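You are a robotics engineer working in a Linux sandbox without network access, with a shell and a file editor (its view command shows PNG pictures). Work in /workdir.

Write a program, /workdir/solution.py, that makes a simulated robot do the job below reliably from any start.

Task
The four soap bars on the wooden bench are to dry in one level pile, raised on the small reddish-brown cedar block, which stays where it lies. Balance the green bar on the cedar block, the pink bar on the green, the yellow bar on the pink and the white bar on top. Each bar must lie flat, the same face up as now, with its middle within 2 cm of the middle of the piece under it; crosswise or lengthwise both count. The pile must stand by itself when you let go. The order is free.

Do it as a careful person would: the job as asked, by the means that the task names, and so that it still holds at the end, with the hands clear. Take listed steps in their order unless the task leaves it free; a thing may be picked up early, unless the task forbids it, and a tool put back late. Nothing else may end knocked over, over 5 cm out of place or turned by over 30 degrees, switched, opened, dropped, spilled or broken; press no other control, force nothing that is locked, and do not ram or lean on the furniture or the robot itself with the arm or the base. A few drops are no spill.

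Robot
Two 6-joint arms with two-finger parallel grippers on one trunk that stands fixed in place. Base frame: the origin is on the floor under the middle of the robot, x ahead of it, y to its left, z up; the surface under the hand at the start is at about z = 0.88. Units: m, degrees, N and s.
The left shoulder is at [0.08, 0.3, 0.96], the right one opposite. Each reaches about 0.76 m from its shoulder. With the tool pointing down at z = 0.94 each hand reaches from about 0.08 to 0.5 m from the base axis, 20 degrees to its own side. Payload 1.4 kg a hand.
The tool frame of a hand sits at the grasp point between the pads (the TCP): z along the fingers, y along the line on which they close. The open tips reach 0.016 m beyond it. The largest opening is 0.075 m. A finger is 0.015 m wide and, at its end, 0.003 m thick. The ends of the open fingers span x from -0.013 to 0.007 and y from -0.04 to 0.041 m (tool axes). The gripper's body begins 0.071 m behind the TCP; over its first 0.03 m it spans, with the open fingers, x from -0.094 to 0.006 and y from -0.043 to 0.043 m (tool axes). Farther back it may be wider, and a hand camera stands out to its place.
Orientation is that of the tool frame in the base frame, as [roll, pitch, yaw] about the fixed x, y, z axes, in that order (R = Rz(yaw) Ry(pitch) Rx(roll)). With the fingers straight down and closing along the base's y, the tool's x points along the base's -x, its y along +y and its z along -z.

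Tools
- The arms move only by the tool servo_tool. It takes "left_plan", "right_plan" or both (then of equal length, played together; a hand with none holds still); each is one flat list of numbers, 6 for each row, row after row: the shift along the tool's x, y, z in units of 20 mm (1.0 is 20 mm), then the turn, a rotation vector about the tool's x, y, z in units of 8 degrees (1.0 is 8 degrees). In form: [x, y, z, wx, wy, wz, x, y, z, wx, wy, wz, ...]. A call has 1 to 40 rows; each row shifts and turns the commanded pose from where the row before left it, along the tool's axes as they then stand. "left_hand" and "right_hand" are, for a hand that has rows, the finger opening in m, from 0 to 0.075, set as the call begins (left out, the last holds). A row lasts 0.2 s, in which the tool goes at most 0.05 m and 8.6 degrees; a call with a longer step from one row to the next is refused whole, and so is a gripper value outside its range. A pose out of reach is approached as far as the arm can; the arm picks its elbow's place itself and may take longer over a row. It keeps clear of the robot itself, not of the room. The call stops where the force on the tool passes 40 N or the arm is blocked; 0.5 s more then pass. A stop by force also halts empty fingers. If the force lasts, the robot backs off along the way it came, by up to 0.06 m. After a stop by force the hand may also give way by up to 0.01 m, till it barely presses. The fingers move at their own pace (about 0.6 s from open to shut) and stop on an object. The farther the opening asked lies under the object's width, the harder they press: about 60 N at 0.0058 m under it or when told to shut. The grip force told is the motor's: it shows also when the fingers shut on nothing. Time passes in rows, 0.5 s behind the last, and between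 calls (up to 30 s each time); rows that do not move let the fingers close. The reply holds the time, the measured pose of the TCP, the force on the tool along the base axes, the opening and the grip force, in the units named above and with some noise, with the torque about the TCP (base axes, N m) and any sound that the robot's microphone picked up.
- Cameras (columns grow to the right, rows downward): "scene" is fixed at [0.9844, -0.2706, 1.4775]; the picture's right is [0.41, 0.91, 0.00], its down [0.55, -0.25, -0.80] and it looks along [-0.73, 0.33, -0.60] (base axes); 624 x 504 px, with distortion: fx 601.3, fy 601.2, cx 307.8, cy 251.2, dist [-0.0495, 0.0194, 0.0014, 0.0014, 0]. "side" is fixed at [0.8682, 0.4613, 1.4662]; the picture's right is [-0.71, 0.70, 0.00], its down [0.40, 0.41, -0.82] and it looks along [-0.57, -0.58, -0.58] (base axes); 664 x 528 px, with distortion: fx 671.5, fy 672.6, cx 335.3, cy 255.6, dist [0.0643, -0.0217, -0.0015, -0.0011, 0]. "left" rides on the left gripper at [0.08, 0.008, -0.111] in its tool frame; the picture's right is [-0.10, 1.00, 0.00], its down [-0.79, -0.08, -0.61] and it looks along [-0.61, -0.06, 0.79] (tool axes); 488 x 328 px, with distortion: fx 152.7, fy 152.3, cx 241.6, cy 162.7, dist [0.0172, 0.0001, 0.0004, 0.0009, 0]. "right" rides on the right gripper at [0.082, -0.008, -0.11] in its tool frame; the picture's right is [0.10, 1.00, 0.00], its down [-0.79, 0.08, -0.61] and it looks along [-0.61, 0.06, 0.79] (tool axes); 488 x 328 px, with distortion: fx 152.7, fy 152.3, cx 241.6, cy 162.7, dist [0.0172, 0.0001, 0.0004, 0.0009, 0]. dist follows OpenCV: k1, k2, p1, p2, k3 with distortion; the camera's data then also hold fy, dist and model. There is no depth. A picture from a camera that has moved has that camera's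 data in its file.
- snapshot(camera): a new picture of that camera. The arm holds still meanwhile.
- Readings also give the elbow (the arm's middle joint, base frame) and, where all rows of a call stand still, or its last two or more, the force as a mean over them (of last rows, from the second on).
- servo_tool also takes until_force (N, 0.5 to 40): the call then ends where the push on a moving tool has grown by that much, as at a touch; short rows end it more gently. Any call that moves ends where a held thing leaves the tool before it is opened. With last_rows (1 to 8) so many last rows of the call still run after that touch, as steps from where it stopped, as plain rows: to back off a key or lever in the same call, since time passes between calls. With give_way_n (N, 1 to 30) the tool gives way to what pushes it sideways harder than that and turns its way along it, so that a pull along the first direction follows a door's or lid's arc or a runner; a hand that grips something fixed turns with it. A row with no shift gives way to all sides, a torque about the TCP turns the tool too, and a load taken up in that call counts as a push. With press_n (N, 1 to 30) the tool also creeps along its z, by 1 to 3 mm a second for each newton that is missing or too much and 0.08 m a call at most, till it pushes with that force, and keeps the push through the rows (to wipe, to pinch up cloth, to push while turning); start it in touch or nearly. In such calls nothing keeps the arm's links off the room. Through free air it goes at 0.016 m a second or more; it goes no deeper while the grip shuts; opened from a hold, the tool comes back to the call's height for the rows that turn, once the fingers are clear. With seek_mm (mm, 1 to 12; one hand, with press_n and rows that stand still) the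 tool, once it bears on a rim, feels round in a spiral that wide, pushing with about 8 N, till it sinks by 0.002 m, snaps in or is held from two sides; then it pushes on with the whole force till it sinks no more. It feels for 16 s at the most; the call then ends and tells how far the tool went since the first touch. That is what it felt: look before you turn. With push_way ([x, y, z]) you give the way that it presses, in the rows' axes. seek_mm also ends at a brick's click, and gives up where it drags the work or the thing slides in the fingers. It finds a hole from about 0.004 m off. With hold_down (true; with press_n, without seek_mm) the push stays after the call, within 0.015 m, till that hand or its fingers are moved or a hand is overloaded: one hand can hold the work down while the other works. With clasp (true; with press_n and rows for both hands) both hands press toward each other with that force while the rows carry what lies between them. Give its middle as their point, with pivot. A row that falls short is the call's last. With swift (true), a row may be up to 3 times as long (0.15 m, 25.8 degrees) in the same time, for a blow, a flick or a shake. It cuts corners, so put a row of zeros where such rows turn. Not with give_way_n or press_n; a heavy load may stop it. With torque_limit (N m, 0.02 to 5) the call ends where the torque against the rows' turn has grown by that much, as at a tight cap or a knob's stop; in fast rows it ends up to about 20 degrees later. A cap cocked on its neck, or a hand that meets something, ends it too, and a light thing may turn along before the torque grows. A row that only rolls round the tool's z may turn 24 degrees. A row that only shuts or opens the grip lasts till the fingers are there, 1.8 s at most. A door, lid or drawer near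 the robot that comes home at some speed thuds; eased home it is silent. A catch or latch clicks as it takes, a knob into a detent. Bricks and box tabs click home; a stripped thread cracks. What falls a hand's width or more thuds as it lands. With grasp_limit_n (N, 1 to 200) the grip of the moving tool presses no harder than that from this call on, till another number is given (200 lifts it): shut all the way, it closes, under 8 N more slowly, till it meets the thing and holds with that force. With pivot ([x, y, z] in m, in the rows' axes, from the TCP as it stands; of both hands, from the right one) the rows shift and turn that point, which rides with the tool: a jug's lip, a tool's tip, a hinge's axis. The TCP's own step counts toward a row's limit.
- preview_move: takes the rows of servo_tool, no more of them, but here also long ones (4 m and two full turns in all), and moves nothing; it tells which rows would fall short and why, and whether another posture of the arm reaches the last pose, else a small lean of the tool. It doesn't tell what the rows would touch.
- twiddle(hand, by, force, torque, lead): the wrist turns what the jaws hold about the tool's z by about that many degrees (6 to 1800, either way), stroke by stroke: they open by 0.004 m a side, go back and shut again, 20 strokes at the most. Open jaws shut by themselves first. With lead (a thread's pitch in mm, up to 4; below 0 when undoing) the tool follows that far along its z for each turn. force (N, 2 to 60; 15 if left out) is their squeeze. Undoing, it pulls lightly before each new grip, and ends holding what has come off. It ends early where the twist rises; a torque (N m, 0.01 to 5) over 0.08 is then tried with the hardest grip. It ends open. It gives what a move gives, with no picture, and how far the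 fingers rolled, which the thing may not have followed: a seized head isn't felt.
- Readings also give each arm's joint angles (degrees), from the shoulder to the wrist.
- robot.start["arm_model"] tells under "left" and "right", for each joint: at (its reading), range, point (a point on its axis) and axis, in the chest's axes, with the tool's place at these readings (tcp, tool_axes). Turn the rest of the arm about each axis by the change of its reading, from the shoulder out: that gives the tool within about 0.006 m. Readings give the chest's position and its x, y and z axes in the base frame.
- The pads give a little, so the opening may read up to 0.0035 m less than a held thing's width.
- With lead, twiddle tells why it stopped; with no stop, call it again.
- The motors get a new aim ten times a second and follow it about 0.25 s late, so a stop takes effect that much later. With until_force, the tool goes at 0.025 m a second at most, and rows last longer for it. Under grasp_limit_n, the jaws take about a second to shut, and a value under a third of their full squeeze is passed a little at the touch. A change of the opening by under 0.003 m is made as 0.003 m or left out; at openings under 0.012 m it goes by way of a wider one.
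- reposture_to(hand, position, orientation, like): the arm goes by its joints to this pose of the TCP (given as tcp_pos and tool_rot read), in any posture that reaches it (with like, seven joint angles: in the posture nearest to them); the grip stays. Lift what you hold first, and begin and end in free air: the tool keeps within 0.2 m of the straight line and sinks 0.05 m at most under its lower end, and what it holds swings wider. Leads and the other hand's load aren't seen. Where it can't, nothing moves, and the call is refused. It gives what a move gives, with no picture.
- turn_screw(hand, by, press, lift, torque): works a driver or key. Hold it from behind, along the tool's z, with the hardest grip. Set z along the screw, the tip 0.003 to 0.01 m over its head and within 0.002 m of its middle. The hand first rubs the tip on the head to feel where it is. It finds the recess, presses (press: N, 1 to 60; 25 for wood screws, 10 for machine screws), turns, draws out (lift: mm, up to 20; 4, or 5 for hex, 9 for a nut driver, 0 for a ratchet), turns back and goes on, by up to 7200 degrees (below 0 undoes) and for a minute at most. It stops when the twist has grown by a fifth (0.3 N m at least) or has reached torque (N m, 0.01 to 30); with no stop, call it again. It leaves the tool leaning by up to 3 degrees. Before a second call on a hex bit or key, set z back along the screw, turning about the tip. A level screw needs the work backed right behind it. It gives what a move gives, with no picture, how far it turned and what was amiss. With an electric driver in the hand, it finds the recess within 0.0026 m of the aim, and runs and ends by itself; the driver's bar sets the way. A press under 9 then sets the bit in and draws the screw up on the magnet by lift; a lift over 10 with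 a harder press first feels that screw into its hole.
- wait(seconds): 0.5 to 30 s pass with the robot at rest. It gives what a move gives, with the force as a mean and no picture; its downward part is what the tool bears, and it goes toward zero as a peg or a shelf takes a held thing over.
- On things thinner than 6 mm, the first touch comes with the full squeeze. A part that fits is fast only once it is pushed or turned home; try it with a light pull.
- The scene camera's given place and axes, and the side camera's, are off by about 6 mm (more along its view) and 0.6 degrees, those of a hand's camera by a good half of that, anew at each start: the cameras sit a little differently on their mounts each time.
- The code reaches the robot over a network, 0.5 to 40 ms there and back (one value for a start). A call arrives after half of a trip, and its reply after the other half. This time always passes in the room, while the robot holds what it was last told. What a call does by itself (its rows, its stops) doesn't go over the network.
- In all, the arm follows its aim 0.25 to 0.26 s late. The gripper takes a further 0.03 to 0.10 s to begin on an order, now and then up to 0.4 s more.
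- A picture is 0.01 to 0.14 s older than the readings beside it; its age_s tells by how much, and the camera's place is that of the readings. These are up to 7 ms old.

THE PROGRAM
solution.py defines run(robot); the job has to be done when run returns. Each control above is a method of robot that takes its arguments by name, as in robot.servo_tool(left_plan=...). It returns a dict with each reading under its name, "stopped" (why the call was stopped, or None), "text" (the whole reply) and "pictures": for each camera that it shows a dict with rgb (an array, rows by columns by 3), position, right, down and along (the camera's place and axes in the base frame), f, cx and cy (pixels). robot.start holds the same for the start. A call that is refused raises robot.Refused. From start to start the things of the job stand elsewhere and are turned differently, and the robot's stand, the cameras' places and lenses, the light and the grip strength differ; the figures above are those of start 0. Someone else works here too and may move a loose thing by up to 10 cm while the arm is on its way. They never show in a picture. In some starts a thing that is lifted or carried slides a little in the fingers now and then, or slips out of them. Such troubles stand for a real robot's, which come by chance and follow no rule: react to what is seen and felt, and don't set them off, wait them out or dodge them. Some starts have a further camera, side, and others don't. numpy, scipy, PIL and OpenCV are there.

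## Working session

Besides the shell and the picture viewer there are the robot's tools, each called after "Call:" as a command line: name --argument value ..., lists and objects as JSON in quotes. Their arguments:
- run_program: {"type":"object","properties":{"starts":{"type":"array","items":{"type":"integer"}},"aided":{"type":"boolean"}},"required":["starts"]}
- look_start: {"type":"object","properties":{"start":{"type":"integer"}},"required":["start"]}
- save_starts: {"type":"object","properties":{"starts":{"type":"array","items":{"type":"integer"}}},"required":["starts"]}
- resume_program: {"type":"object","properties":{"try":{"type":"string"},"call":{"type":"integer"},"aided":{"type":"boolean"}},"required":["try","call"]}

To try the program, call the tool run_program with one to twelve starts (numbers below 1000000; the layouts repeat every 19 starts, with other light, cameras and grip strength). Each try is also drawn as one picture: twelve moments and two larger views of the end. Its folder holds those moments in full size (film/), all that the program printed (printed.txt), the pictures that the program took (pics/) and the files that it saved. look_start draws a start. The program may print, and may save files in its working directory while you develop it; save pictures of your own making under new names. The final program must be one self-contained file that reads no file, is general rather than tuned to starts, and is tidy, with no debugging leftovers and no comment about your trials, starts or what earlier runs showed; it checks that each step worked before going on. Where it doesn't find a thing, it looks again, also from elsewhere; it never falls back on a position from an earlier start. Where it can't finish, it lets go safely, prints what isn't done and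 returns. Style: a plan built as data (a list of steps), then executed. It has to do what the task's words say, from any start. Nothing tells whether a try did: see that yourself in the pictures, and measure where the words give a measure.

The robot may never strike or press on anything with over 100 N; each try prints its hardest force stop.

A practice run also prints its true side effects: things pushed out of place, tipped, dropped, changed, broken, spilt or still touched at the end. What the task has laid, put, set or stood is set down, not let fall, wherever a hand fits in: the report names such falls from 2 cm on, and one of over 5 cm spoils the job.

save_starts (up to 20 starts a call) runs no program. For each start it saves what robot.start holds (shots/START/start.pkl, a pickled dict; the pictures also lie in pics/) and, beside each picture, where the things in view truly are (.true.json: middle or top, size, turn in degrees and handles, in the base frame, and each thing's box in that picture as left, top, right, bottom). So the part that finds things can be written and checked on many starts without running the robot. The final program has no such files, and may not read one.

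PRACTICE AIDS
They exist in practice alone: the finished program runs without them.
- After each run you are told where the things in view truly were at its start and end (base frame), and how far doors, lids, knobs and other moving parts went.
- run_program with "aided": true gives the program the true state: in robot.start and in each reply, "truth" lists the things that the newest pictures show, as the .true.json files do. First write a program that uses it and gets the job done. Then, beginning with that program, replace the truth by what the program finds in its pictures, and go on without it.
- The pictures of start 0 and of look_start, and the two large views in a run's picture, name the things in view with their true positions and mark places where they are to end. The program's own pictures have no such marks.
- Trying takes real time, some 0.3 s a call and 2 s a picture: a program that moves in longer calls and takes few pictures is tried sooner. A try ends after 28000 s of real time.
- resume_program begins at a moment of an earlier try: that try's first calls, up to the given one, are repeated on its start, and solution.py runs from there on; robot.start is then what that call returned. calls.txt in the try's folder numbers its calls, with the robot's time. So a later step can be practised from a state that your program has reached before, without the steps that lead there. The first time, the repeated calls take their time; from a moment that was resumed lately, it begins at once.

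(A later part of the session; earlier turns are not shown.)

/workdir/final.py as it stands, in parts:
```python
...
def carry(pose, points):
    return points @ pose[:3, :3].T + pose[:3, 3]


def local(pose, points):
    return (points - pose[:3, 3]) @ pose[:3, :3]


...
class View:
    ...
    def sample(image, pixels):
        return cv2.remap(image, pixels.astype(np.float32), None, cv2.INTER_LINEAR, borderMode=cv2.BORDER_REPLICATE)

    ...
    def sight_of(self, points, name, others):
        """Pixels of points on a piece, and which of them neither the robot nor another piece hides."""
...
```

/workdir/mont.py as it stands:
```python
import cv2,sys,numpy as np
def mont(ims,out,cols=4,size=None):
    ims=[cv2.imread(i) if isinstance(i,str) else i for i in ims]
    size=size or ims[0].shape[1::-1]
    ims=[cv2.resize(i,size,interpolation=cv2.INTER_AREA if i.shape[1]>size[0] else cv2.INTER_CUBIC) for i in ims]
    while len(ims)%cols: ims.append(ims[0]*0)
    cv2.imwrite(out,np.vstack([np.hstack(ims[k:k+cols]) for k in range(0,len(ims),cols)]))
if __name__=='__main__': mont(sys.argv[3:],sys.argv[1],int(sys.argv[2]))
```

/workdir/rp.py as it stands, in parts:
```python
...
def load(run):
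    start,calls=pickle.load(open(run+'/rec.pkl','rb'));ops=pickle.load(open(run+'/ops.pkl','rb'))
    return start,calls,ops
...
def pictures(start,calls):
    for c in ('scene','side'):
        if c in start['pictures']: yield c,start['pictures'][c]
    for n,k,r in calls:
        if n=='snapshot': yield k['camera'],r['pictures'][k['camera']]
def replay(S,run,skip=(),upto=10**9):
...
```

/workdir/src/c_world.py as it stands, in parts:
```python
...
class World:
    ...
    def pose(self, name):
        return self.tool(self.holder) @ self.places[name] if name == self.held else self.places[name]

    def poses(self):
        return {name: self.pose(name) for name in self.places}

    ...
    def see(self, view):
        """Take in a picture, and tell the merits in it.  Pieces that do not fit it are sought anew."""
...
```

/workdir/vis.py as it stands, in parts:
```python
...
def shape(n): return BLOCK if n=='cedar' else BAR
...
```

```bash
cd /workdir; cat src/d_plan.py src/e_arm.py src/z_debug.py
```

```text
# ---------------------------------------------------------------- the plan

PAD = np.array([-0.003, 0, 0.008])
TIP_GAP = 0.005
CENTRED = 0.011
EASY_ROOM = np.array([15, 15, 35, 15, 15, 15]) * DEG


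@dataclass(frozen=True)
class Grip:
    """How the hand stands to a bar: from which end, how tilted, leaning and skewed, how far behind its middle."""
    end: int
    tilt: int
    lean: int = 0
    skew: int = 0
    back: float = 0.0
    opening: float = WIDE_OPEN

    def on_bar(self):
        axes = pointing((self.end + self.skew) * DEG, self.tilt * DEG, self.lean * DEG)
        lowest = min((finger_points(self.opening, side) @ axes[2]).min() for side in (1, -1))
        x, y, _ = axes @ PAD
        height = (0.003 if self.lean else TIP_GAP) - HALF[BARS[0]][2] - lowest
        return frame(axes, (-self.back * np.cos(self.end * DEG) - x, -y, height))

    @property
    def in_hand(self):
        """Where the bar lies in the tool's frame once the jaws have lined it up."""
        return inv(self.on_bar) @ frame(rot_z(self.skew * DEG))

    @property
    def cost(self):
        return (abs(self.tilt - 25) / 25 + max(0, self.tilt - 40) / 14 + abs(self.lean) / 3 + abs(self.skew) / 6
                + 40 * abs(self.back) + 50 * (WIDE_OPEN - self.opening))


@dataclass(frozen=True)
class Step:
    """Take a bar from where it lies and set it down, on a piece or (onto None) on the bench."""
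    bar: str
    hand: str
    grip: Grip
    start: np.ndarray
    goal: np.ndarray
    onto: str = None
    cost: float = 0.0


@dataclass(frozen=True)
class Margins:
    """Room to keep from loose bars, from the pile and from the joints' limits; the turns allowed on the pile."""
    bar: float
    pile: float
    joint: float
    turns: range


ROOMY = Margins(0.007, 0.016, 3 * DEG, range(0, 360, 90))
TIGHT = Margins(0.004, 0.008, 1 * DEG, range(0, 360, 90))
ASKEW = Margins(0.004, 0.008, 1 * DEG, range(0, 360, 15))
LEAST = Margins(0.001, 0.004, -2 * DEG, range(0, 360, 15))
PLAIN_GRIPS = sorted((Grip(*choice) for choice in itertools.product(
    (0, 180), range(5, 55, 5), (0,), (0,), (0, 0.009, 0.017), (WIDE_OPEN, 0.064))), key=lambda grip: grip.cost)
ALL_GRIPS = sorted((Grip(*choice) for choice in itertools.product(
    (0, 180), (-15, 0, 15, 25, 35, 45), (0, -5, 5, -10, 10, -15, 15), (0, -8, 8, -15, 15, -22, 22),
    (0, -0.012, 0.015), (WIDE_OPEN, 0.064))), key=lambda grip: grip.cost)
SPOTS = box(np.arange(0.42, 0.55, 0.03), np.arange(-0.3, 0.31, 0.03), np.arange(-75, 91, 15) * DEG)


def under(bar):
    return PIECES[PIECES.index(bar) - 1]


def piled(poses, tolerance=CENTRED):
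    """The pieces that stand in the pile as they should, from the block up."""
    pile = [BLOCK] if BLOCK in poses else []
    for bar in BARS if pile else ():
        below = pile[-1]
        if (bar not in poses or slant_of(poses[bar]) > 5 * DEG or apart(poses[bar], poses[below]) > tolerance
                or abs(poses[bar][2, 3] - HALF[bar][2] - top_of(below, poses[below])) > 0.006):
            break
        pile.append(bar)
    return pile


class Planner:
    """Chooses hands, grips and places that are within reach and keep given margins."""

    def __init__(self, world, margins, failed=()):
        self.offsets, self.margins, self.failed = world.offsets, margins, failed
        self.clearance = 0.004 * cv2.distanceTransform(1 - world.clutter(), cv2.DIST_L2, 3)

    def strain(self, hand, tool):
        """A cost that grows toward the joints' limits, and is infinite beyond them."""
        q = inverse(hand, tool) - self.offsets[hand]
        room = np.minimum(q - JOINT_LOW, JOINT_HIGH - q)
        return np.inf if room.min() < self.margins.joint else 2 * (np.maximum(0, 1 - room / EASY_ROOM) ** 2).sum()

    def crowding(self, points, poses, ignored):
        """The same for how near points of the hand and its load come to other things."""
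        pile, cost = piled(poses), 0.0
        for name, pose in poses.items():
            if name not in ignored:
                margin = self.margins.pile if name in pile[1:] else self.margins.bar
                gap = gap_to(name, pose, points)
                cost += np.inf if gap < margin else max(0, 1 - (gap - margin) / 0.012)
        low = points[(points[:, 2] < BENCH + 0.035) & (points[:, 0] > PAST_EDGE)]
        return cost + 4 * max(0, 1 - self.clearance[cells(low)].min(initial=1) / 0.012)

    def pick_cost(self, bar, hand, grip, poses):
        tool = poses[bar] @ grip.on_bar
        cost = grip.cost + self.strain(hand, tool)
        if cost == np.inf:
            return cost
        cost += sum(0.7 + (step.grip.tilt == grip.tilt) for step in self.failed if (step.bar, step.hand) == (bar, hand))
        points = carry(tool, hand_points(grip.opening))
        if points[:, 2].min() < BENCH or gap_to(bar, poses[bar], points) < 0.004:
            return np.inf
        beneath = [name for name in poses if rests_on(bar, poses[bar], name, poses[name])]
        return cost + self.crowding(points, poses, [bar] + beneath)

    def place_cost(self, bar, hand, in_hand, opening, goal, poses, ignored):
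        tool = goal @ inv(in_hand)
        cost = self.strain(hand, tool)
        if cost == np.inf:
            return cost
        points = carry(tool, hand_points(opening))
        if points[:, 2].min() < goal[2, 3] - HALF[bar][2] - 0.002:
            return np.inf
        return cost + self.crowding(np.vstack([points, carry(goal, underside(bar))]), poses, [bar] + ignored)

    def best_on_pile(self, bar, hand, in_hand, opening, poses):
        """The cost and pose of the best way to lay a bar on the pile."""
        below = list(PIECES[:PIECES.index(bar)])
        goals = [pile_goal(bar, poses, yaw_of(poses[below[-1]]) + turn * DEG) for turn in self.margins.turns]
        costs = [self.place_cost(bar, hand, in_hand, opening, goal, poses, below) + 3 * (turn % 90 > 0)
                 for goal, turn in zip(goals, self.margins.turns)]
        return min(costs), goals[int(np.argmin(costs))] if min(costs) < np.inf else None

    def to_pile(self, bar, poses):
        """The best step that takes a bar straight to the pile, or None."""
        best, step = np.inf, None
        for grip, hand in itertools.product(PLAIN_GRIPS, HANDS):
            cost = self.pick_cost(bar, hand, grip, poses) if grip.cost < best else np.inf
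            if cost < best:
                more, goal = self.best_on_pile(bar, hand, grip.in_hand, grip.opening, poses)
                if cost + more < best:
                    best = cost + more
                    step = Step(bar, hand, grip, poses[bar], goal, under(bar), best)
        return step

    def free_spots(self, bar, poses):
        """Poses on bare wood with room around them, the nearest and roomiest first."""
        halo, spots = underside(bar) * (1.3, 1.6, 1), []
        for x, y, yaw in SPOTS:
            goal = lying(bar, x, y, yaw)
            points = carry(goal, halo)
            if self.clearance[cells(points)].all():
                room = min(gap_to(name, pose, points) - (0.035 if name in piled(poses) else 0)
                           for name, pose in poses.items() if name != bar)
                if room > self.margins.bar:
                    spots.append((apart(goal, poses[bar]) - 3 * min(room, 0.03) + 0.03 * abs(yaw), goal))
        return [goal for _, goal in sorted(spots, key=lambda spot: spot[0])]

    def best_on_bench(self, bar, hand, in_hand, opening, poses, spots):
        """A near spot that the hand reaches and from which the bar can easily go on to the pile."""
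        pile = {BLOCK: poses[BLOCK]}
        for lower in BARS[:BARS.index(bar)]:
            pile[lower] = pile_goal(lower, pile, yaw_of(pile[BLOCK]))
        reached = (goal for goal in itertools.chain(spots, (goal @ frame(rot_z(np.pi)) for goal in spots))
                   if self.place_cost(bar, hand, in_hand, opening, goal, poses, []) < 1)
        reached = list(itertools.islice(reached, 60))
        onward = filter(None, (self.to_pile(bar, {**poses, **pile, bar: goal}) for goal in reached))
        onward = list(itertools.islice(onward, 20))
        if onward:
            return min(onward, key=lambda step: step.cost + 5 * apart(step.start, poses[bar])).start
        return min(reached, key=lambda goal: apart(goal, poses[BLOCK]), default=None)

    def to_bench(self, bar, poses):
        """A step that takes a bar, with any grip, to a handier place on the bench, or None."""
        if any(rests_on(name, pose, bar, poses[bar]) for name, pose in poses.items() if name != bar):
            return None
        picks = []
        for grip in ALL_GRIPS:
            if picks and grip.cost > min(pick[0] for pick in picks):
                break
            costs = [(self.pick_cost(bar, hand, grip, poses), hand, grip) for hand in HANDS]
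            picks += [pick for pick in costs if pick[0] < np.inf]
        spots = self.free_spots(bar, poses) if picks else []
        for _, hand, grip in sorted(picks, key=lambda pick: pick[0])[:4]:
            goal = self.best_on_bench(bar, hand, grip.in_hand, grip.opening, poses, spots)
            if goal is not None:
                return Step(bar, hand, grip, poses[bar], goal)
        return None

    def stacking(self, poses):
        """Steps straight to the pile as far as they go, and the bar that is in the way or out of reach."""
        steps, poses = [], dict(poses)
        for bar in BARS[len(piled(poses)) - 1:]:
            on_top = [name for name in BARS if name != bar and any(
                rests_on(name, poses[name], lower, poses[lower]) for lower in (bar, under(bar)))]
            step = None if on_top else self.to_pile(bar, poses)
            if step is None:
                return steps, max(on_top, key=lambda name: poses[name][2, 3], default=bar)
            steps.append(step)
            poses[bar] = step.goal
        return steps, None

    def plan(self, poses):
        """Steps that first shift awkward bars and then build the pile, and whether they finish it."""
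        shifts, poses = [], dict(poses)
        while True:
            steps, stuck = self.stacking(poses)
            if stuck is None or len(shifts) == 6:
                return shifts + steps, stuck is None
            moved = [step.bar for step in shifts]
            loose = [bar for bar in BARS if bar not in piled(poses) and apart(poses[bar], poses[stuck]) < 0.16]
            loose.sort(key=lambda bar: (moved.count(bar), apart(poses[bar], poses[stuck])))
            step = next(filter(None, (self.to_bench(bar, poses) for bar in loose if moved.count(bar) < 2)), None)
            if step is None:
                return steps, False
            shifts.append(step)
            poses[step.bar] = step.goal


def pile_goal(bar, poses, yaw):
    """A bar's place on the pile: between the middles of the block and of the piece under it."""
    below = poses[under(bar)]
    return lying(bar, *(below[:2, 3] + poses[BLOCK][:2, 3]) / 2, yaw, top_of(under(bar), below))


def make_plan(world, failed):
    """The list of steps from the present state on, with roomy margins where they allow the job."""
    for margins in (ROOMY, TIGHT, ASKEW):
        steps, complete = Planner(world, margins, failed).plan(world.poses())
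        if complete:
            break
    return steps


# ---------------------------------------------------------------- moving

ROW_SHIFT, ROW_TURN, MOST_ROWS = 0.02, 8 * DEG, 40
# How far friction keeps each joint behind its aim, and over how long a move that builds up.
JOINT_PLAY = np.array([0.15, 0.7, 0.35, 0.25, 0.25, 0.3]) * DEG
PLAY_TRAVEL = np.array([0.2, 0.1, 3, 3, 0.5, 0.5]) * DEG
PLAY_FADING = np.array([0.8, 1, 0.4, 0.4, 0.8, 0.8])
LIMIT_SLACK = np.array([5, 5, 4, 3, 5, 4]) * DEG


class Arm:
    """Takes one arm to true postures, in spite of its offsets, its sag and its joints' friction."""

    def __init__(self, robot, world, hand):
        self.robot, self.world, self.hand = robot, world, hand
        self.aim = world.joints[hand]
        self.sag, self.play = np.zeros(6), JOINT_PLAY.copy()
        self.way = np.zeros(6)  # toward which side each joint was last driven, from -1 to 1
        self.opening = WIDE_OPEN

    def reachable(self, q):
        offsets = self.world.offsets[self.hand]
        return np.clip(q - offsets, JOINT_LOW - LIMIT_SLACK, JOINT_HIGH + LIMIT_SLACK) + offsets

    def posture_for(self, tool):
        return self.reachable(inverse(self.hand, tool))

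    def serve(self, rows, **options):
        """Play rows, and raise a setback if the call was refused or stopped."""
        plan = [float(value) for row in rows for value in row]
        try:
            reply = self.robot.servo_tool(**{self.hand + "_plan": plan, self.hand + "_hand": self.opening}, **options)
        except self.robot.Refused as refusal:
            self.aim = self.world.joints[self.hand]
            raise Setback(f"a move of the {self.hand} arm was refused ({refusal})")
        self.world.read(reply)
        if reply["stopped"] or "out of reach" in reply["text"]:
            self.aim, self.way = self.world.joints[self.hand], np.zeros(6)
        self.check_load()
        if reply["stopped"]:
            raise Setback(f"the {self.hand} arm was {reply['stopped']}")

    def check_load(self):
        """Raise a setback if the jaws no longer stand at the width of the bar that they should hold."""
        bar = self.world.held
        if self.world.holder == self.hand and self.opening == 0 and self.world.widths[self.hand] < BAR_WIDTH - 0.008:
            self.world.lose(bar)
            raise Slip(f"the {bar} bar has slipped out")

    def follow(self, path, pace, learn=True):
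        """Go through postures, at most pace metres a row, each joint led by what friction holds back."""
        start = here = self.world.joints[self.hand]
        before, self.way, rows = self.way, self.way * PLAY_FADING, []
        for posture in path:
            target = self.reachable(posture) - self.world.offsets[self.hand]
            self.way, here = np.clip(self.way + (target - here) / PLAY_TRAVEL, -1, 1), target
            aim = np.clip(target + self.sag + self.way * self.play, JOINT_LOW - LIMIT_SLACK, JOINT_HIGH + LIMIT_SLACK)
            whole = untwist(inv(forward(self.hand, self.aim)) @ forward(self.hand, aim))
            count = 1 + int(max(norm(whole[:3]) / pace, norm(whole[3:]) / (6 * DEG)))
            tools = [forward(self.hand, q) for q in np.linspace(self.aim, aim, count + 1)]
            rows += [untwist(inv(one) @ other) / np.repeat((ROW_SHIFT, ROW_TURN), 3)
                     for one, other in zip(tools, tools[1:])]
            self.aim = aim
        rows.append(np.zeros(6))
        for part in np.array_split(rows, 1 + (len(rows) - 1) // MOST_ROWS):
            self.serve(part)
        if learn:
            self.learn(here - start, before)

    def learn(self, asked, before):
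        """Adapt the sag, and the shoulder's play, to how far the joints have stayed behind their aims."""
        behind = self.aim - self.world.joints[self.hand] - self.sag - self.way * self.play
        behind = 0.7 * np.clip(behind, -1.5 * DEG, 1.5 * DEG)
        if self.way[1] * before[1] < -0.9 and np.abs(asked).max() < 10 * DEG:
            play = np.clip(self.play[1] + 0.5 * self.way[1] * behind[1], 0.3 * JOINT_PLAY[1], 2 * JOINT_PLAY[1])
            behind[1] -= self.way[1] * (play - self.play[1])
            self.play[1] = play
        self.sag += behind

    def above(self, posture):
        """How much higher the tool is than in a posture."""
        return self.world.tool(self.hand)[2, 3] - forward(self.hand, posture)[2, 3]

    def aside(self, posture):
        """How far the tool is from the line down to a posture, a degree counting as a millimetre."""
        on_line = forward(self.hand, raised(self.hand, posture, self.above(posture)))
        error = untwist(inv(self.world.tool(self.hand)) @ on_line)
        return max(norm(error[:3]), 0.001 * norm(error[3:]) / DEG)

    def approach(self, posture, height, free=True):
        """Go to a height over a near posture; free tells that nothing will be touched there."""
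        self.follow([raised(self.hand, posture, height)], 0.008, learn=free)

    def rise(self, height):
        self.follow([raised(self.hand, self.world.posture(self.hand), height)], 0.012)

    def set_jaws(self, opening, **options):
        self.opening = opening
        self.serve(np.zeros((5, 6)), **options)

    def headroom(self, posture):
        """By how much a posture must be raised for hand and load to pass over everything."""
        body = hand_points(WIDE_OPEN)
        if self.world.holder == self.hand:
            body = np.vstack([body, carry(self.world.places[self.world.held], underside(self.world.held))])
        clutter = cv2.dilate(self.world.clutter(), np.ones((7, 7)))
        height = 0.0
        for _ in range(4):
            points = carry(forward(self.hand, raised(self.hand, posture, height)), body)
            floor = BENCH + np.where((clutter[cells(points)] > 0) & (points[:, 0] > PAST_EDGE), 0.055, 0.04)
            for name, pose in self.world.resting().items():
                level = np.c_[points[:, :2], np.full(len(points), pose[2, 3])]
                near = distance_to(name, pose, level) < 0.03
                floor[near] = np.maximum(floor[near], corners(name, pose)[:, 2].max() + 0.016)
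            height += max(0.0, (floor - points[:, 2]).max())
        return min(height, 0.2)

    def travel(self, goal):
        """Go to a posture, or over it if it is low, passing over what lies on the way."""
        start, goal = self.world.posture(self.hand), self.reachable(goal)
        pace = 0.022 if self.world.holder == self.hand else 0.03
        tools = np.array([forward(self.hand, q)[:3, 3] for q in np.linspace(start, goal, 9)])
        length = norm(np.diff(tools, axis=0), axis=1).sum()
        count = 1 + int(max(length / (0.7 * pace), np.abs(goal - start).max() / (5 * DEG)))
        line = np.linspace(start, goal, count + 1)
        needed = np.array([self.headroom(q) for q in line])
        steps = np.abs(np.arange(count + 1) - np.arange(count + 1)[:, None])
        heights = (needed - 0.7 * pace * np.maximum(steps - 1, 0)).max(1)
        if heights[0] > 0.006:
            self.rise(heights[0])
        self.follow([raised(self.hand, q, height) for q, height in zip(line[1:], heights[1:])], pace)


# ---------------------------------------------------------------- DEV ONLY
import pickle, traceback, time
np.set_printoptions(precision=1, suppress=True, linewidth=220)
_log = []
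FAKE, NOSIDE = "drop", 0
def say(*a):
    _log.append(" ".join(map(str, a)))
_rec = {"calls": [], "views": 0, "world": None}
class Spy:
    def __init__(self, robot):
        self.r, self.start, self.Refused = robot, robot.start, robot.Refused
    def __getattr__(self, name):
        def call(**k):
            r = getattr(self.r, name)(**k)
            _rec["calls"].append((name, k, r))
            if name != "snapshot": _rec["last"] = r
            if r.get("stopped"): say("STOP", r["stopped"])
            extra = [l for l in r["text"].splitlines() if not l.startswith(("left", "right", "chest", "time"))]
            if extra and name != "snapshot": say("TEXT", str(extra)[:300])
            return r
        return call
def _overlay(world, view):
    im = cv2.resize(np.clip(view.rgb, 0, 255).astype(np.uint8)[..., ::-1], None, fx=2, fy=2, interpolation=cv2.INTER_CUBIC)
    names = list(world.places) + (["finger"] if view.camera in HANDS and world.widths[view.camera] > .06 else [])
    for n in names:
        o, _ = world.outline(view, n)
        px, ins = view.project(o.points); off, found = o.refine()
        for p, i, op, f, d in zip(px, ins, o.open, found, off):
            if i: cv2.circle(im, tuple(int(round(v * 2 + .5)) for v in p), 1, (0, 255, 0) if f and abs(d) < 1.2 else (0, 0, 255) if op else (255, 128, 0), -1)
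    cv2.imwrite("v%03d_%s.jpg" % (_rec["views"], view.camera), im, [cv2.IMWRITE_JPEG_QUALITY, 85])
_see = World.see
def see(self, view):
    before = {h: self.tool(h) for h in HANDS}; old = self.poses()
    m = _see(self, view); _rec["views"] += 1
    s = "  see v%03d %s t=%.0f " % (_rec["views"], view.camera, _rec.get("last", {"time": 0})["time"]) + " ".join("%s%.2f" % (n[0], v) for n, v in m.items())
    if view.camera in HANDS:
        s += " dtool %s" % ((self.tool(view.camera) - before[view.camera])[:3, 3] * 1e3)
    for n in PIECES:
        if n not in self.places: s += " NO-" + n
        elif n not in old or n != self.held and norm(old[n][:3, 3] - self.pose(n)[:3, 3]) > .006: s += " NEW-%s%s" % (n, self.pose(n)[:3, 3] * 1e3)
    if self.held:
        p = self.pose(self.held); s += " held %s slant %.1f inhand %s" % (p[:3, 3] * 1e3, slant_of(p) / DEG, self.places[self.held][:3, 3] * 1e3)
    say(s); _overlay(self, view)
    return m
World.see = see
_ops, _depth = [], [0]
def _op(name):
    f = getattr(World, name)
    def g(self, *a):
        if not _depth[0]: _ops.append((name, len(_rec["calls"]) - 1 if name == "read" else None if name == "see" else a))
        _depth[0] += 1
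        try: return f(self, *a)
        finally: _depth[0] -= 1
    setattr(World, name, g)
for _n in ("__init__", "read", "see", "attach", "detach", "loosen", "lose", "doubt", "note_fixtures"): _op(_n)
_follow = Arm.follow
def follow(self, path, pace, learn=True):
    t0 = self.world.tool(self.hand)
    _follow(self, path, pace, learn)
    t = self.world.tool(self.hand); r = _rec["last"]
    say("  go %s n=%d by %s err %s qerr %s F %s" % (self.hand[0], len(path), (forward(self.hand, path[-1]) - t0)[:3, 3] * 1e3, (t - forward(self.hand, path[-1]))[:3, 3] * 1e3,
        np.round((self.world.posture(self.hand) - path[-1]) / DEG * 100).astype(int), np.array(r[self.hand + "_wrist_force"])))
Arm.follow = follow
_jaws = Arm.set_jaws
def jaws(self, opening, **k):
    _jaws(self, opening, **k); say("  jaws", opening, "->", self.world.widths[self.hand], _rec["last"][self.hand + "_grasp_force"])
Arm.set_jaws = jaws
def _wrap(name):
    f = getattr(Worker, name)
    def g(self, *a):
        say("#%d" % len(_rec["calls"]), name.upper(), *[(x.bar, x.hand, tuple(vars(x.grip).values())[:6], x.onto) if isinstance(x, Step) else x for x in a])
        try:
            return f(self, *a)
        except Setback as e:
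            say("SETBACK", e); raise
        finally:
            if name in ("put", "get_ready"):
                w = self.world
                say("  state", *["%s%s/%.0f" % (n[0], p[:3, 3] * 1e3, yaw_of(p) / DEG) for n, p in w.poses().items()])
                say("  calib", *["%s off %s mount %s play %s" % (h[0], w.offsets[h] / DEG, w.mounts[h][:3, 3] * 1e3, self.arms[h].play / DEG * 10) for h in HANDS])
    setattr(Worker, name, g)
for _n in ("get_ready", "hover_to_take", "put", "free_hands", "look_from", "survey", "take"): _wrap(_n)
_make = make_plan
def make_plan(world, failed):
    p = _make(world, failed); say("PLAN", *["%s%s%d%s" % (s.bar[0], s.hand[0].upper(), s.grip.tilt, "^" if s.onto else ">") for s in p]); return p
_rng = np.random.default_rng()
def _fake_move(worker, name):
    w = worker.world; true = w.places[name]
    for _ in range(200):
        d, a = _rng.uniform(.012, .1), _rng.uniform(0, 7)
        p = shift(d * np.cos(a), d * np.sin(a)) @ true @ frame(rot_z(_rng.uniform(-.4, .4)))
        if .4 < p[0, 3] < .59 and all(gap_to(o, q, carry(p, underside(name))) > .02 for o, q in w.places.items() if o != name):
            yield p, d
_hover = Worker.hover_to_take
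def hover(self, step):
    if step.onto and _rec.get("move") in (step.bar, BLOCK):
        name = _rec.pop("move"); true = self.world.places[name]
        for p, d in _fake_move(self, name):
            new = Planner(self.world, ROOMY).to_pile(step.bar, {**self.world.poses(), name: p})
            if new:
                self.world.places[name] = p; say("FAKE MOVE", name, round(d * 1e3)); print("fake move", name, round(d * 1e3))
                for k, v in vars(new).items(): object.__setattr__(step, k, v)
                break
    _hover(self, step)
Worker.hover_to_take = hover
_follow2 = Arm.follow
def follow2(self, path, pace, learn=True):
    if self.world.held and _rec.get("drop") == self.world.held and len(path) > 3:
        _rec.pop("drop"); k = max(1, len(path) - int(_rng.integers(0, 6))); _follow2(self, path[:k], pace, learn)
        say("FAKE DROP"); print("fake drop", self.world.held, self.world.pose(self.world.held)[:3, 3] * 1e3)
        self.set_jaws(0.075); self.set_jaws(0.0)
    _follow2(self, path, pace, learn)
Arm.follow = follow2
_hput = Worker.hover_to_put
def hput(self, step):
    goal = _hput(self, step)
    if step.onto and _rec.get("off") == step.bar:
        _rec.pop("off"); a = _rng.uniform(0, 7); d = _rng.uniform(.012, .022); print("fake offset", step.bar, round(d * 1e3)); say("FAKE OFFSET")
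        goal = shift(d * np.cos(a), d * np.sin(a)) @ goal
        self.arms[step.hand].approach(self.posture_to_put(step, goal), 0.01)
    return goal
Worker.hover_to_put = hput
_run = run
def run(robot):
    if "move" in FAKE: _rec["move"] = str(_rng.choice(PIECES + ("white", BLOCK)))
    if "drop" in FAKE: _rec["drop"] = str(_rng.choice(BARS))
    if "off" in FAKE: _rec["off"] = str(_rng.choice(BARS))
    if NOSIDE: robot.start["pictures"].pop("side", None)
    try:
        _run(Spy(robot))
    except Exception:
        say(traceback.format_exc()); print(traceback.format_exc()[-700:])
    open("log.txt", "w").write("\n".join(_log) + "\n")
    for _, _, r in _rec["calls"]:
        for p in r.get("pictures", {}).values(): p["rgb"] = cv2.imencode(".png", p["rgb"])[1]
    pickle.dump((robot.start, _rec["calls"]), open("rec.pkl", "wb")); pickle.dump(_ops[1:], open("ops.pkl", "wb"))
```

```bash
cd /workdir; ls runs; ls runs/*13* | head -40; cat sh.py; cat crop.py; cat ed.py
```

```text
002_start0
003_start0
003_start19
003_start38
004_start0
005_start0
006_start0
007_start0
008_start0
009_start0
010_start1
010_start2
010_start3
010_start4
010_start5
010_start6
011_start10
011_start11
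011_start12
011_start13
011_start14
011_start15
011_start16
011_start17
011_start18
011_start7
011_start8
011_start9
012_start12
012_start16
012_start20
012_start25
012_start26
012_start27
012_start36
012_start4
013_start12
013_start16
013_start23
013_start24
013_start26
013_start33
013_start37
runs/011_start13:
calls.txt
film
film.png
log.txt
ops.pkl
pics
printed.txt
rec.pkl
solution.py
v001_scene.jpg
v002_side.jpg
v003_scene.jpg
v004_side.jpg
v005_left.jpg
v006_right.jpg
v007_left.jpg
v008_left.jpg
v009_left.jpg
v010_left.jpg
v011_left.jpg
v012_scene.jpg
v013_side.jpg
v014_left.jpg
v015_left.jpg
v016_left.jpg
v017_left.jpg
v018_left.jpg
v019_scene.jpg
v020_side.jpg
v021_right.jpg
v022_right.jpg
v023_right.jpg
v024_right.jpg
v025_right.jpg
v026_scene.jpg
v027_side.jpg
v028_right.jpg
v029_right.jpg
v030_right.jpg
"""sh.py COLS run:n[:likeness] ...  -> m.png"""
import sys,glob,cv2,numpy as np,rp,final as S
from mont import mont
ims=[]
for a in sys.argv[2:]:
    r,n,*k=a.split(':');run=glob.glob('runs/%s_start%s'%tuple(r.split('/')))[0];n=int(n)
    if k:
        start,calls,ops=rp.load(run);c,p=list(rp.pictures(start,calls))[n-1];v=S.View(c,rp.pic(p))
        im=v.rgb[...,::-1].astype(np.uint8) if k[0]=='rgb' else cv2.cvtColor((v.likeness[k[0]]*255).astype(np.uint8),cv2.COLOR_GRAY2BGR)
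        im=cv2.resize(im,None,fx=2,fy=2,interpolation=cv2.INTER_CUBIC)
    else: im=cv2.imread(glob.glob(f'{run}/v{n:03d}_*')[0])
    im=rp.fitim(im);cv2.putText(im,a,(5,15),0,.5,(255,255,0),1);ims.append(im)
mont(ims,'m.png',int(sys.argv[1]))
import sys,glob,cv2,numpy as np
from mont import mont
# usage: crop.py run cols n1 n2 ...
run=sys.argv[1];ims=[]
for n in sys.argv[3:]:
    f=glob.glob(f'{run}/v{int(n):03d}_*.jpg')[0];im=cv2.imread(f)
    im=im[0:460,160:816] if im.shape[0]==656 else cv2.resize(im,(656,460),interpolation=cv2.INTER_AREA)
    im=np.ascontiguousarray(im);cv2.putText(im,f.split('/')[-1],(5,20),0,.6,(255,255,0),2);ims.append(im)
mont(ims,'m.png',int(sys.argv[2]))
class F:
    def __init__(s,n): s.p=__import__('glob').glob(f'/workdir/src/{n}_*.py')[0];s.t=open(s.p).read()
    def sub(s,a,b):
        assert s.t.count(a)==1,(s.t.count(a),a)
        s.t=s.t.replace(a,b);return s
    def between(s,a,b,new):
        i=s.t.index(a);j=s.t.index(b,i) if b else len(s.t);s.t=s.t[:i]+new+s.t[j:];return s
    def __enter__(s): return s
    def __exit__(s,*e):
        if e[0] is None: open(s.p,'w').write(s.t)
```

```bash
cd /workdir; for s in 16 12 24 37 33; do echo == $s; cat runs/013_start$s/printed.txt | cut -c1-200 | head -8; ls runs/013_start$s/film | tail -3; done; python3 - <<'E'
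import cv2,glob,numpy as np
from mont import mont
ims=[]
for s in (16,12,24,37,26,23):
    f=sorted(glob.glob(f'runs/013_start{s}/v*_scene.jpg'))[-1]
    im=cv2.imread(f); im=cv2.resize(im,(624,504)); cv2.putText(im,str(s),(5,20),0,.7,(255,255,0),2); ims.append(im)
mont(ims,'m.png',3)
E
```

```text
== 16
fake drop yellow [595.6   8.  979.4]
Setback: the yellow bar has slipped out.
The four bars stand on the block.
09_188s.png
10_223s.png
11_241s.png
== 12
fake drop yellow [493.    2.1 977.8]
Setback: the yellow bar has slipped out.
The four bars stand on the block.
09_231s.png
10_277s.png
11_286s.png
== 24
fake drop yellow [495.1  16.3 986.3]
Setback: the yellow bar has slipped out.
The four bars stand on the block.
09_171s.png
10_197s.png
11_218s.png
== 37
Setback: the green bar has slipped out.
fake drop yellow [419.5  -9.3 981.4]
Setback: the yellow bar has slipped out.
The four bars stand on the block.
09_170s.png
10_204s.png
11_219s.png
== 33
fake drop yellow [548.2 -68.8 975.9]
Setback: the yellow bar has slipped out.
Setback: not found: yellow.
Setback: not found: yellow.
Setback: not found: yellow.
Setback: not found: yellow.
Setback: not found: yellow.
Setback: not found: yellow.
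09_1956s.png
10_1957s.png
11_2074s.png
```

View /workdir/runs/013_start16/film.png

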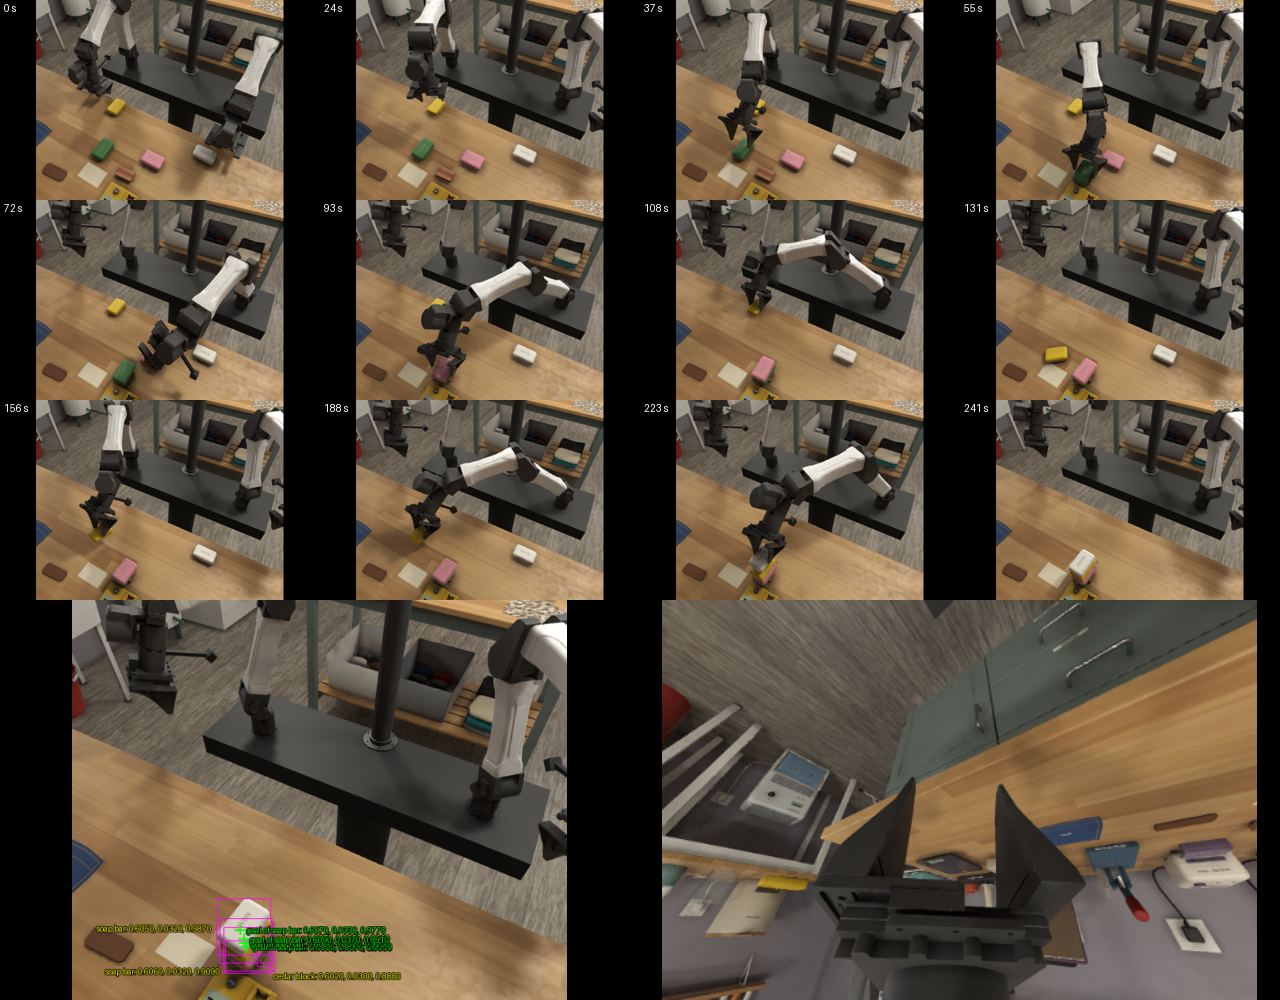

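```bash
cd /workdir; for s in 16 12 24 37; do echo == $s; grep -n -E "HOVER_TO_TAKE|FAKE" -A3 runs/013_start$s/log.txt | grep -E "HOVER_TO_TAKE|FAKE|see v" | cut -c1-100 | grep -A1 -E "yellow|FAKE"; done
```

```text
== 16
91:#70 HOVER_TO_TAKE ('yellow', 'left', (0, 50, 0, 0, 0, 0.075), 'pink')
93-  see v040 left t=100 y0.99 dtool [ 0.3 -1.8 -1.4]
--
107:FAKE DROP
120:#90 HOVER_TO_TAKE ('yellow', 'right', (180, 45, 5, 8, 0, 0.064), None)
122-  see v049 right t=140 y1.00 dtool [0.6 2.7 0.4]
--
153:#118 HOVER_TO_TAKE ('yellow', 'left', (180, 50, 0, 0, 0, 0.075), 'pink')
156-  see v065 left t=178 p0.72 y0.98 dtool [3.1 3.1 1.3]
185:#145 HOVER_TO_TAKE ('white', 'left', (180, 50, 0, 0, 0, 0.075), 'yellow')
187-  see v080 left t=206 w0.89 dtool [5.1 4.8 0.7]
== 12
122:#96 HOVER_TO_TAKE ('yellow', 'right', (0, 40, 0, 0, 0, 0.075), 'pink')
125-  see v055 right t=142 p0.93 y1.00 w0.99 dtool [-1.3  1.6 -0.7]
140:FAKE DROP
153:#118 HOVER_TO_TAKE ('yellow', 'left', (0, 35, -5, 22, 0.015, 0.075), None)
155-  see v064 left t=177 p0.98 w0.88 y1.00 dtool [ 1.  -5.1  0.9]
--
190:#150 HOVER_TO_TAKE ('yellow', 'right', (0, 40, 0, 0, 0, 0.075), 'pink')
193-  see v082 right t=218 p0.87 w0.99 y1.00 dtool [2.6 0.1 0.9]
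222:#177 HOVER_TO_TAKE ('white', 'left', (180, 50, 0, 0, 0, 0.075), 'yellow')
225-  see v097 left t=254 w0.56 dtool [3.2 2.9 1.5]
== 24
88:#68 HOVER_TO_TAKE ('yellow', 'right', (180, 40, 0, 0, 0, 0.075), 'pink')
91-  see v039 right t=109 p0.88 y1.00 w0.97 dtool [ 0.4  1.9 -2.1]
108:FAKE DROP
121:#92 HOVER_TO_TAKE ('yellow', 'right', (0, 35, 0, 0, 0, 0.075), 'pink')
123-  see v049 right t=149 p0.82 w0.90 y1.00 dtool [ 1.2 -3.9  0.3]
--
154:#120 HOVER_TO_TAKE ('white', 'left', (180, 40, 0, 0, 0, 0.075), 'yellow')
157-  see v065 left t=186 w0.89 y0.31 dtool [2.1 2.3 2.1]
== 37
115:#87 HOVER_TO_TAKE ('yellow', 'left', (0, 25, 0, 0, 0, 0.075), 'pink')
117-  see v049 left t=123 y1.00 dtool [2.2 1.7 2.3]
--
136:FAKE DROP
149:#112 HOVER_TO_TAKE ('yellow', 'left', (180, 25, 0, 0, 0, 0.075), 'pink')
151-  see v060 left t=161 p0.92 y0.98 dtool [1.3 2.6 0.5]
--
186:#144 HOVER_TO_TAKE ('white', 'left', (180, 25, 0, 0, 0, 0.075), 'yellow')
188-  see v078 left t=190 w0.95 dtool [ 1.7 -0.7  0.7]
```

```bash
cd /workdir; python3 - <<'E'
import glob,cv2,numpy as np,rp,final as S
from mont import mont
ims=[]
for s,ns in ((16,(40,43,49,52)),(12,(55,58,64,67)),(24,(39,42,49,52)),(37,(49,52,60,63))):
    start,calls,ops=rp.load(f'runs/013_start{s}');P=list(rp.pictures(start,calls))
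    for n in ns:
        c,p=P[n-1];im=rp.pic(p)['rgb'][...,::-1]
        if c not in('left','right'): im=np.zeros((328,488,3),np.uint8)
        im=cv2.resize(im[30:170,164:324],None,fx=2.5,fy=2.5,interpolation=cv2.INTER_CUBIC);cv2.putText(im,f'{s}:{n}',(5,20),0,.6,(255,255,0),2);ims.append(im)
mont(ims,'m.png',4)
E
```

```text
(no output)
```

View /workdir/m.png

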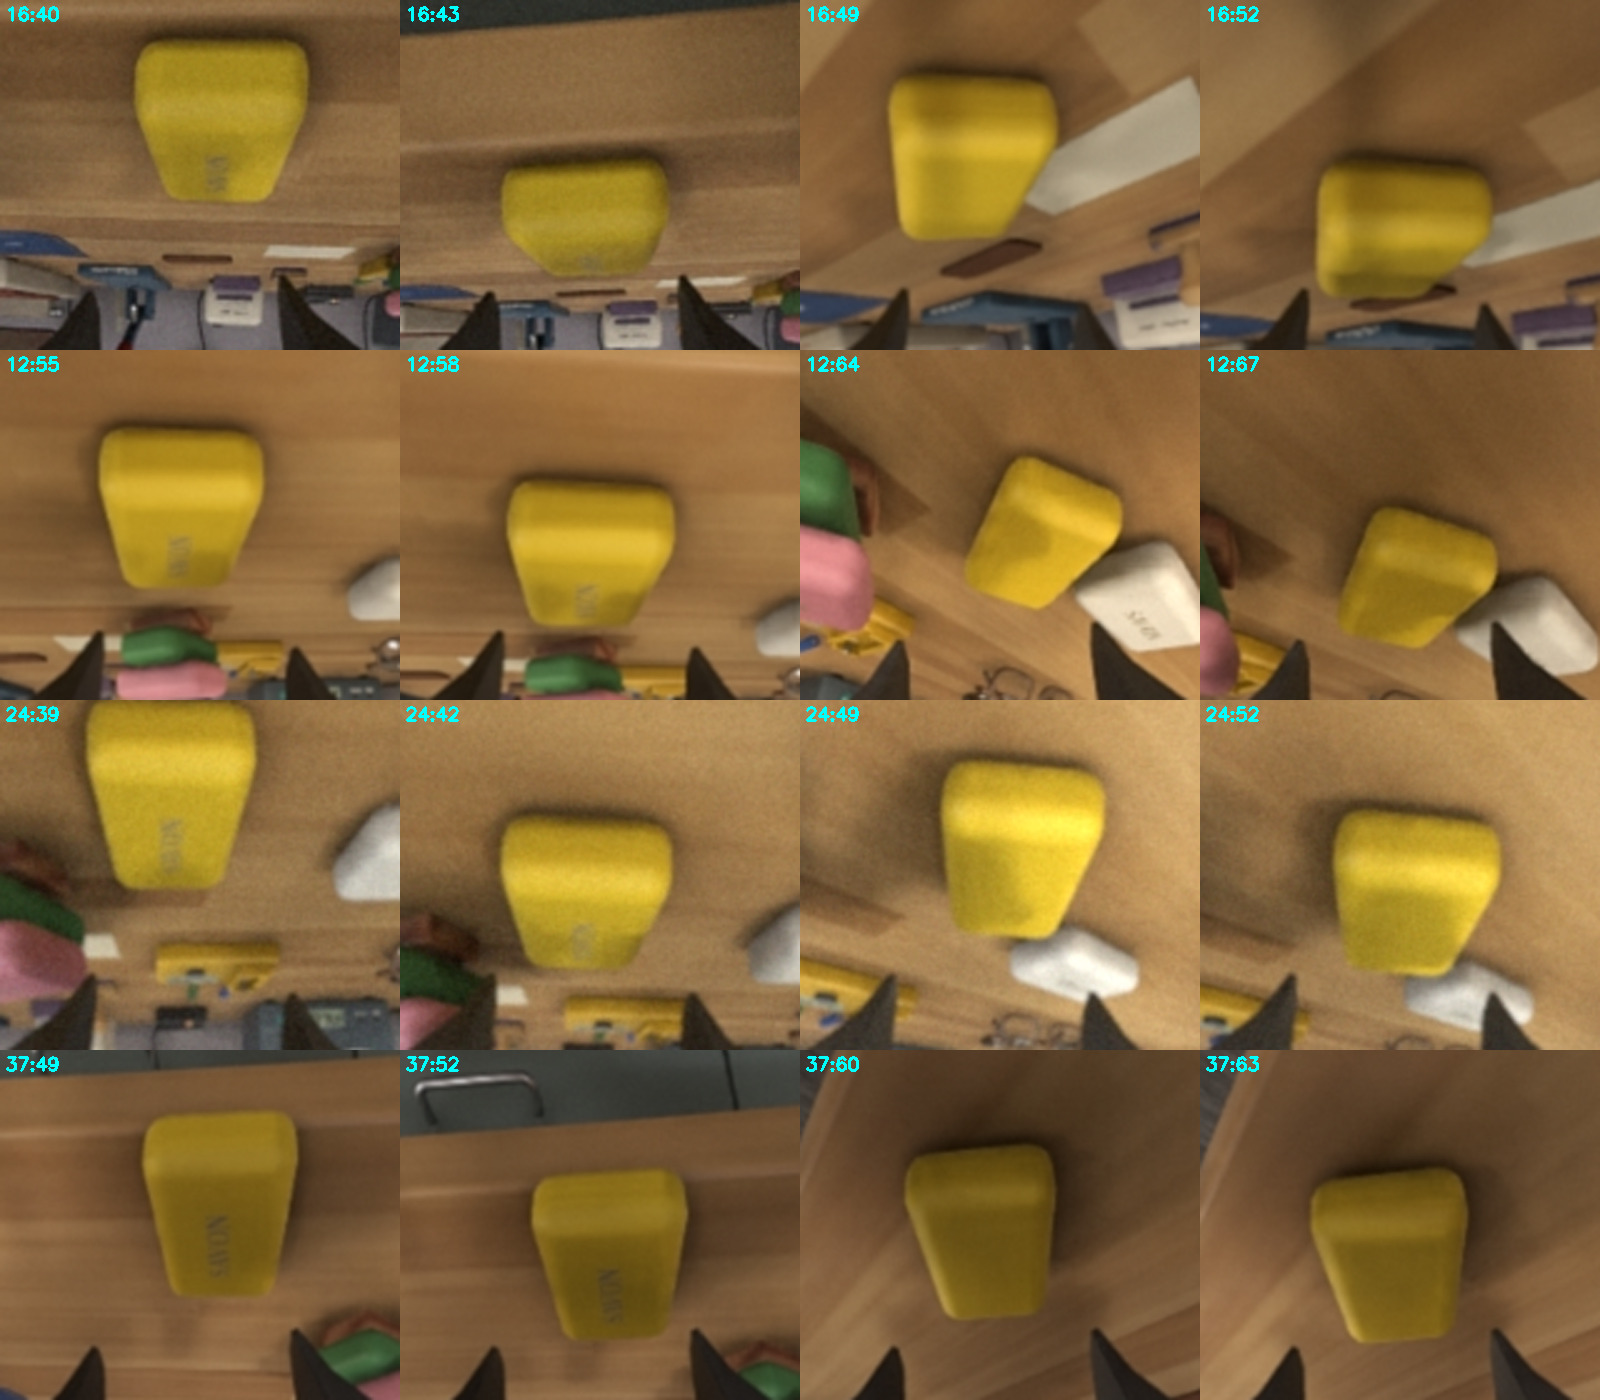

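```bash
cd /workdir; cat rp.py; cat t_rp.py; cat t_plan.py; cat mont.py
```

```text
"""offline replay: rp.py RUN... ; helpers load(run), replay(run, hook)"""
import pickle,sys,cv2,numpy as np,importlib,os
def load(run):
    start,calls=pickle.load(open(run+'/rec.pkl','rb'));ops=pickle.load(open(run+'/ops.pkl','rb'))
    return start,calls,ops
def pic(p):
    p=dict(p)
    if p['rgb'].ndim<3: p['rgb']=cv2.imdecode(p['rgb'],1)
    return p
def pictures(start,calls):
    for c in ('scene','side'):
        if c in start['pictures']: yield c,start['pictures'][c]
    for n,k,r in calls:
        if n=='snapshot': yield k['camera'],r['pictures'][k['camera']]
def replay(S,run,skip=(),upto=10**9):
    start,calls,ops=load(run);w=S.World(start);ps=pictures(start,calls);i=0
    for n,a in ops:
        if n=='read': w.read(calls[a][2])
        elif n=='see':
            c,p=next(ps);i+=1
            if i>upto: return
            if c not in skip: yield i,w,S.View(c,pic(p))
        elif n=='detach':
            if w.held: w.detach(*a)
        elif n=='attach':
            if a[0] in w.places: w.attach(*a)
            else: print('  cannot attach',a[0],'at view',i);return
        else: getattr(w,n)(*a)
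def overlay(S,world,view,crop=True):
    im=cv2.resize(np.clip(view.rgb,0,255).astype(np.uint8)[...,::-1],None,fx=2,fy=2,interpolation=cv2.INTER_CUBIC)
    for n in world.places:
        o,_=world.outline(view,n);px,ins=view.project(o.points);off,found=o.refine()
        for p,i,op,f,d in zip(px,ins,o.open,found,off):
            if i: cv2.circle(im,tuple(int(round(v*2+.5)) for v in p),1,(0,255,0) if f and abs(d)<1.2 else (0,0,255) if op else (255,128,0),-1)
    return fitim(im)
def fitim(im):
    return np.ascontiguousarray(im[100:460,230:750] if im.shape[0]==656 else cv2.resize(im,(520,360),interpolation=cv2.INTER_AREA))
import sys,rp,final as S,numpy as np,time
from multiprocessing import Pool
np.set_printoptions(precision=0,suppress=True,linewidth=200)
skip=('side',) if sys.argv[1]=='noside' else ()
def one(run):
    out=[];t0=time.process_time();f=S.World.forget;ev=[]
    def g(self,k,s):
        if k in S.PIECES: ev.append(k)
        f(self,k,s)
    S.World.forget=g
    for i,w,v in rp.replay(S,run,skip):
        old=w.poses();ev.clear();m=w.see(v)
        if i==6: w.note_fixtures();out.append('[%s]'%' '.join('%.2f'%w.merits.get(n,-1) for n in S.PIECES))
        if i>2:
            for n in ev: out.append('%d%s:%s%s%.2f'%(i,v.camera[:2],n[0],'(new)' if n not in old else '(%.0f)'%(1e3*S.norm(old[n][:3,3]-w.pose(n)[:3,3])),m.get(n,-1))+('T%.0f'%(S.slant_of(w.pose(n))/S.DEG) if S.slant_of(w.pose(n))>.05 else ''))
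    S.World.forget=f
    P=w.poses();c=P['cedar'][:3,3]
    return '%s %.0fs '%(run.split('start')[1],time.process_time()-t0)+' '.join(out)+' | '+' '.join(str((P[n][:3,3]-c)[:2]*1e3) for n in S.BARS if n in P)
if __name__=='__main__':
    import cv2;cv2.setNumThreads(1)
    with Pool(2) as p:
        for s in p.imap(one,sys.argv[2:]): print(s,flush=True)
import sys,json,pickle,time
exec(''.join(open(f'src/{n}.py').read() for n in('a_geom','b_see','c_world','d_plan')))
def truth(s):
    t=json.load(open(f'shots/{s%19}/pics/000_scene.true.json'))['things']
    t=[o for o in t if o['name'] in('soap bar','cedar block')]
    return {n:frame(rot_z(o['yaw']*DEG),o['centre']) for n,o in zip(['green','cedar','pink','yellow','white'],t)}
def show(st,T):
    g=st.grip
    return '%s%s[%d%s%s%s%s]%s'%(st.bar[0],st.hand[0].upper(),g.tilt,' l%d'%g.lean if g.lean else '',' s%d'%g.skew if g.skew else '',' b%d'%(g.back*1e3) if g.back else '',' n' if g.opening<.07 else '',
      '^%d'%(round((yaw_of(st.goal)-yaw_of(T['cedar']))/DEG)%90) if st.onto else '>(%.2f,%.2f,%d)'%(*st.goal[:2,3],yaw_of(st.goal)/DEG))
if __name__=='__main__':
  for s in map(int,sys.argv[1:]):
    d=pickle.load(open(f'shots/{s}/start.pkl','rb'));T=truth(s);w=World(d)
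    for n in PIECES: w.places[n]=T[n];w.forget(n,[.001,.001,2e-4,.003,.003,.01]);w.merits[n]=1
    for c in('scene','side'):
        v=View(c,d['pictures'][c]);w.absorb(v,list(PIECES));w.note_wood(v)
    w.places=dict(T)
    t0=time.time()
    for m in(ROOMY,TIGHT,ASKEW):
        p,ok=Planner(w,m).plan(T)
        if ok: break
    print(s,'R' if m is ROOMY else 'T',ok,'%.1fs'%(time.time()-t0),*[show(x,T) for x in p])
import cv2,sys,numpy as np
def mont(ims,out,cols=4,size=None):
    ims=[cv2.imread(i) if isinstance(i,str) else i for i in ims]
    size=size or ims[0].shape[1::-1]
    ims=[cv2.resize(i,size,interpolation=cv2.INTER_AREA if i.shape[1]>size[0] else cv2.INTER_CUBIC) for i in ims]
    while len(ims)%cols: ims.append(ims[0]*0)
    cv2.imwrite(out,np.vstack([np.hstack(ims[k:k+cols]) for k in range(0,len(ims),cols)]))
if __name__=='__main__': mont(sys.argv[3:],sys.argv[1],int(sys.argv[2]))
```

```bash
cd /workdir; cat > t_face.py <<'E'
"""collect rectified top faces of resting bars in every view -> faces.pkl"""
import sys,rp,final as S,numpy as np,pickle,cv2
from multiprocessing import Pool
G=np.stack(np.meshgrid(np.arange(-.036,.0361,.001),np.arange(-.022,.0221,.001),indexing='ij'),-1)
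def one(run):
    out=[]
    try:
      for i,w,v in rp.replay(S,run):
        m=w.see(v)
        for n,sc in m.items():
            if n in S.BARS and sc>.5 and n!=w.held:
                p=w.pose(n);pts=S.carry(p,np.dstack([G,np.full(G.shape[:2],.013)]))
                px,shown=v.sight_of(pts.reshape(-1,3),n,w.poses())
                px=px.reshape(G.shape)
                a=px[36,23]-px[36,22];b=px[37,22]-px[36,22]
                eye=S.local(p,v.pose[:3,3])-(0,0,.013)
                out.append(dict(run=run,i=i,cam=v.camera,name=n,merit=sc,img=v.sample(v.rgb,px),shown=shown.reshape(G.shape[:2]),
                  across=abs(a[0]*b[1]-a[1]*b[0])/S.norm(b),along=abs(a[0]*b[1]-a[1]*b[0])/S.norm(a),eye=eye))
    except Exception as e: print(run,'ERR',repr(e))
    return out
if __name__=='__main__':
    cv2.setNumThreads(1)
    with Pool(2) as p: R=sum(p.map(one,sys.argv[1:],1),[])
    pickle.dump(R,open('faces.pkl','wb'));print(len(R))
E
time timeout 570 python3 t_face.py runs/013_* runs/012_start{4,20,25,27,36} runs/011_start{7,8,9,10,11,13}
```

```text
2828
real	5m31.272s
user	10m39.865s
sys	0m3.699s
```

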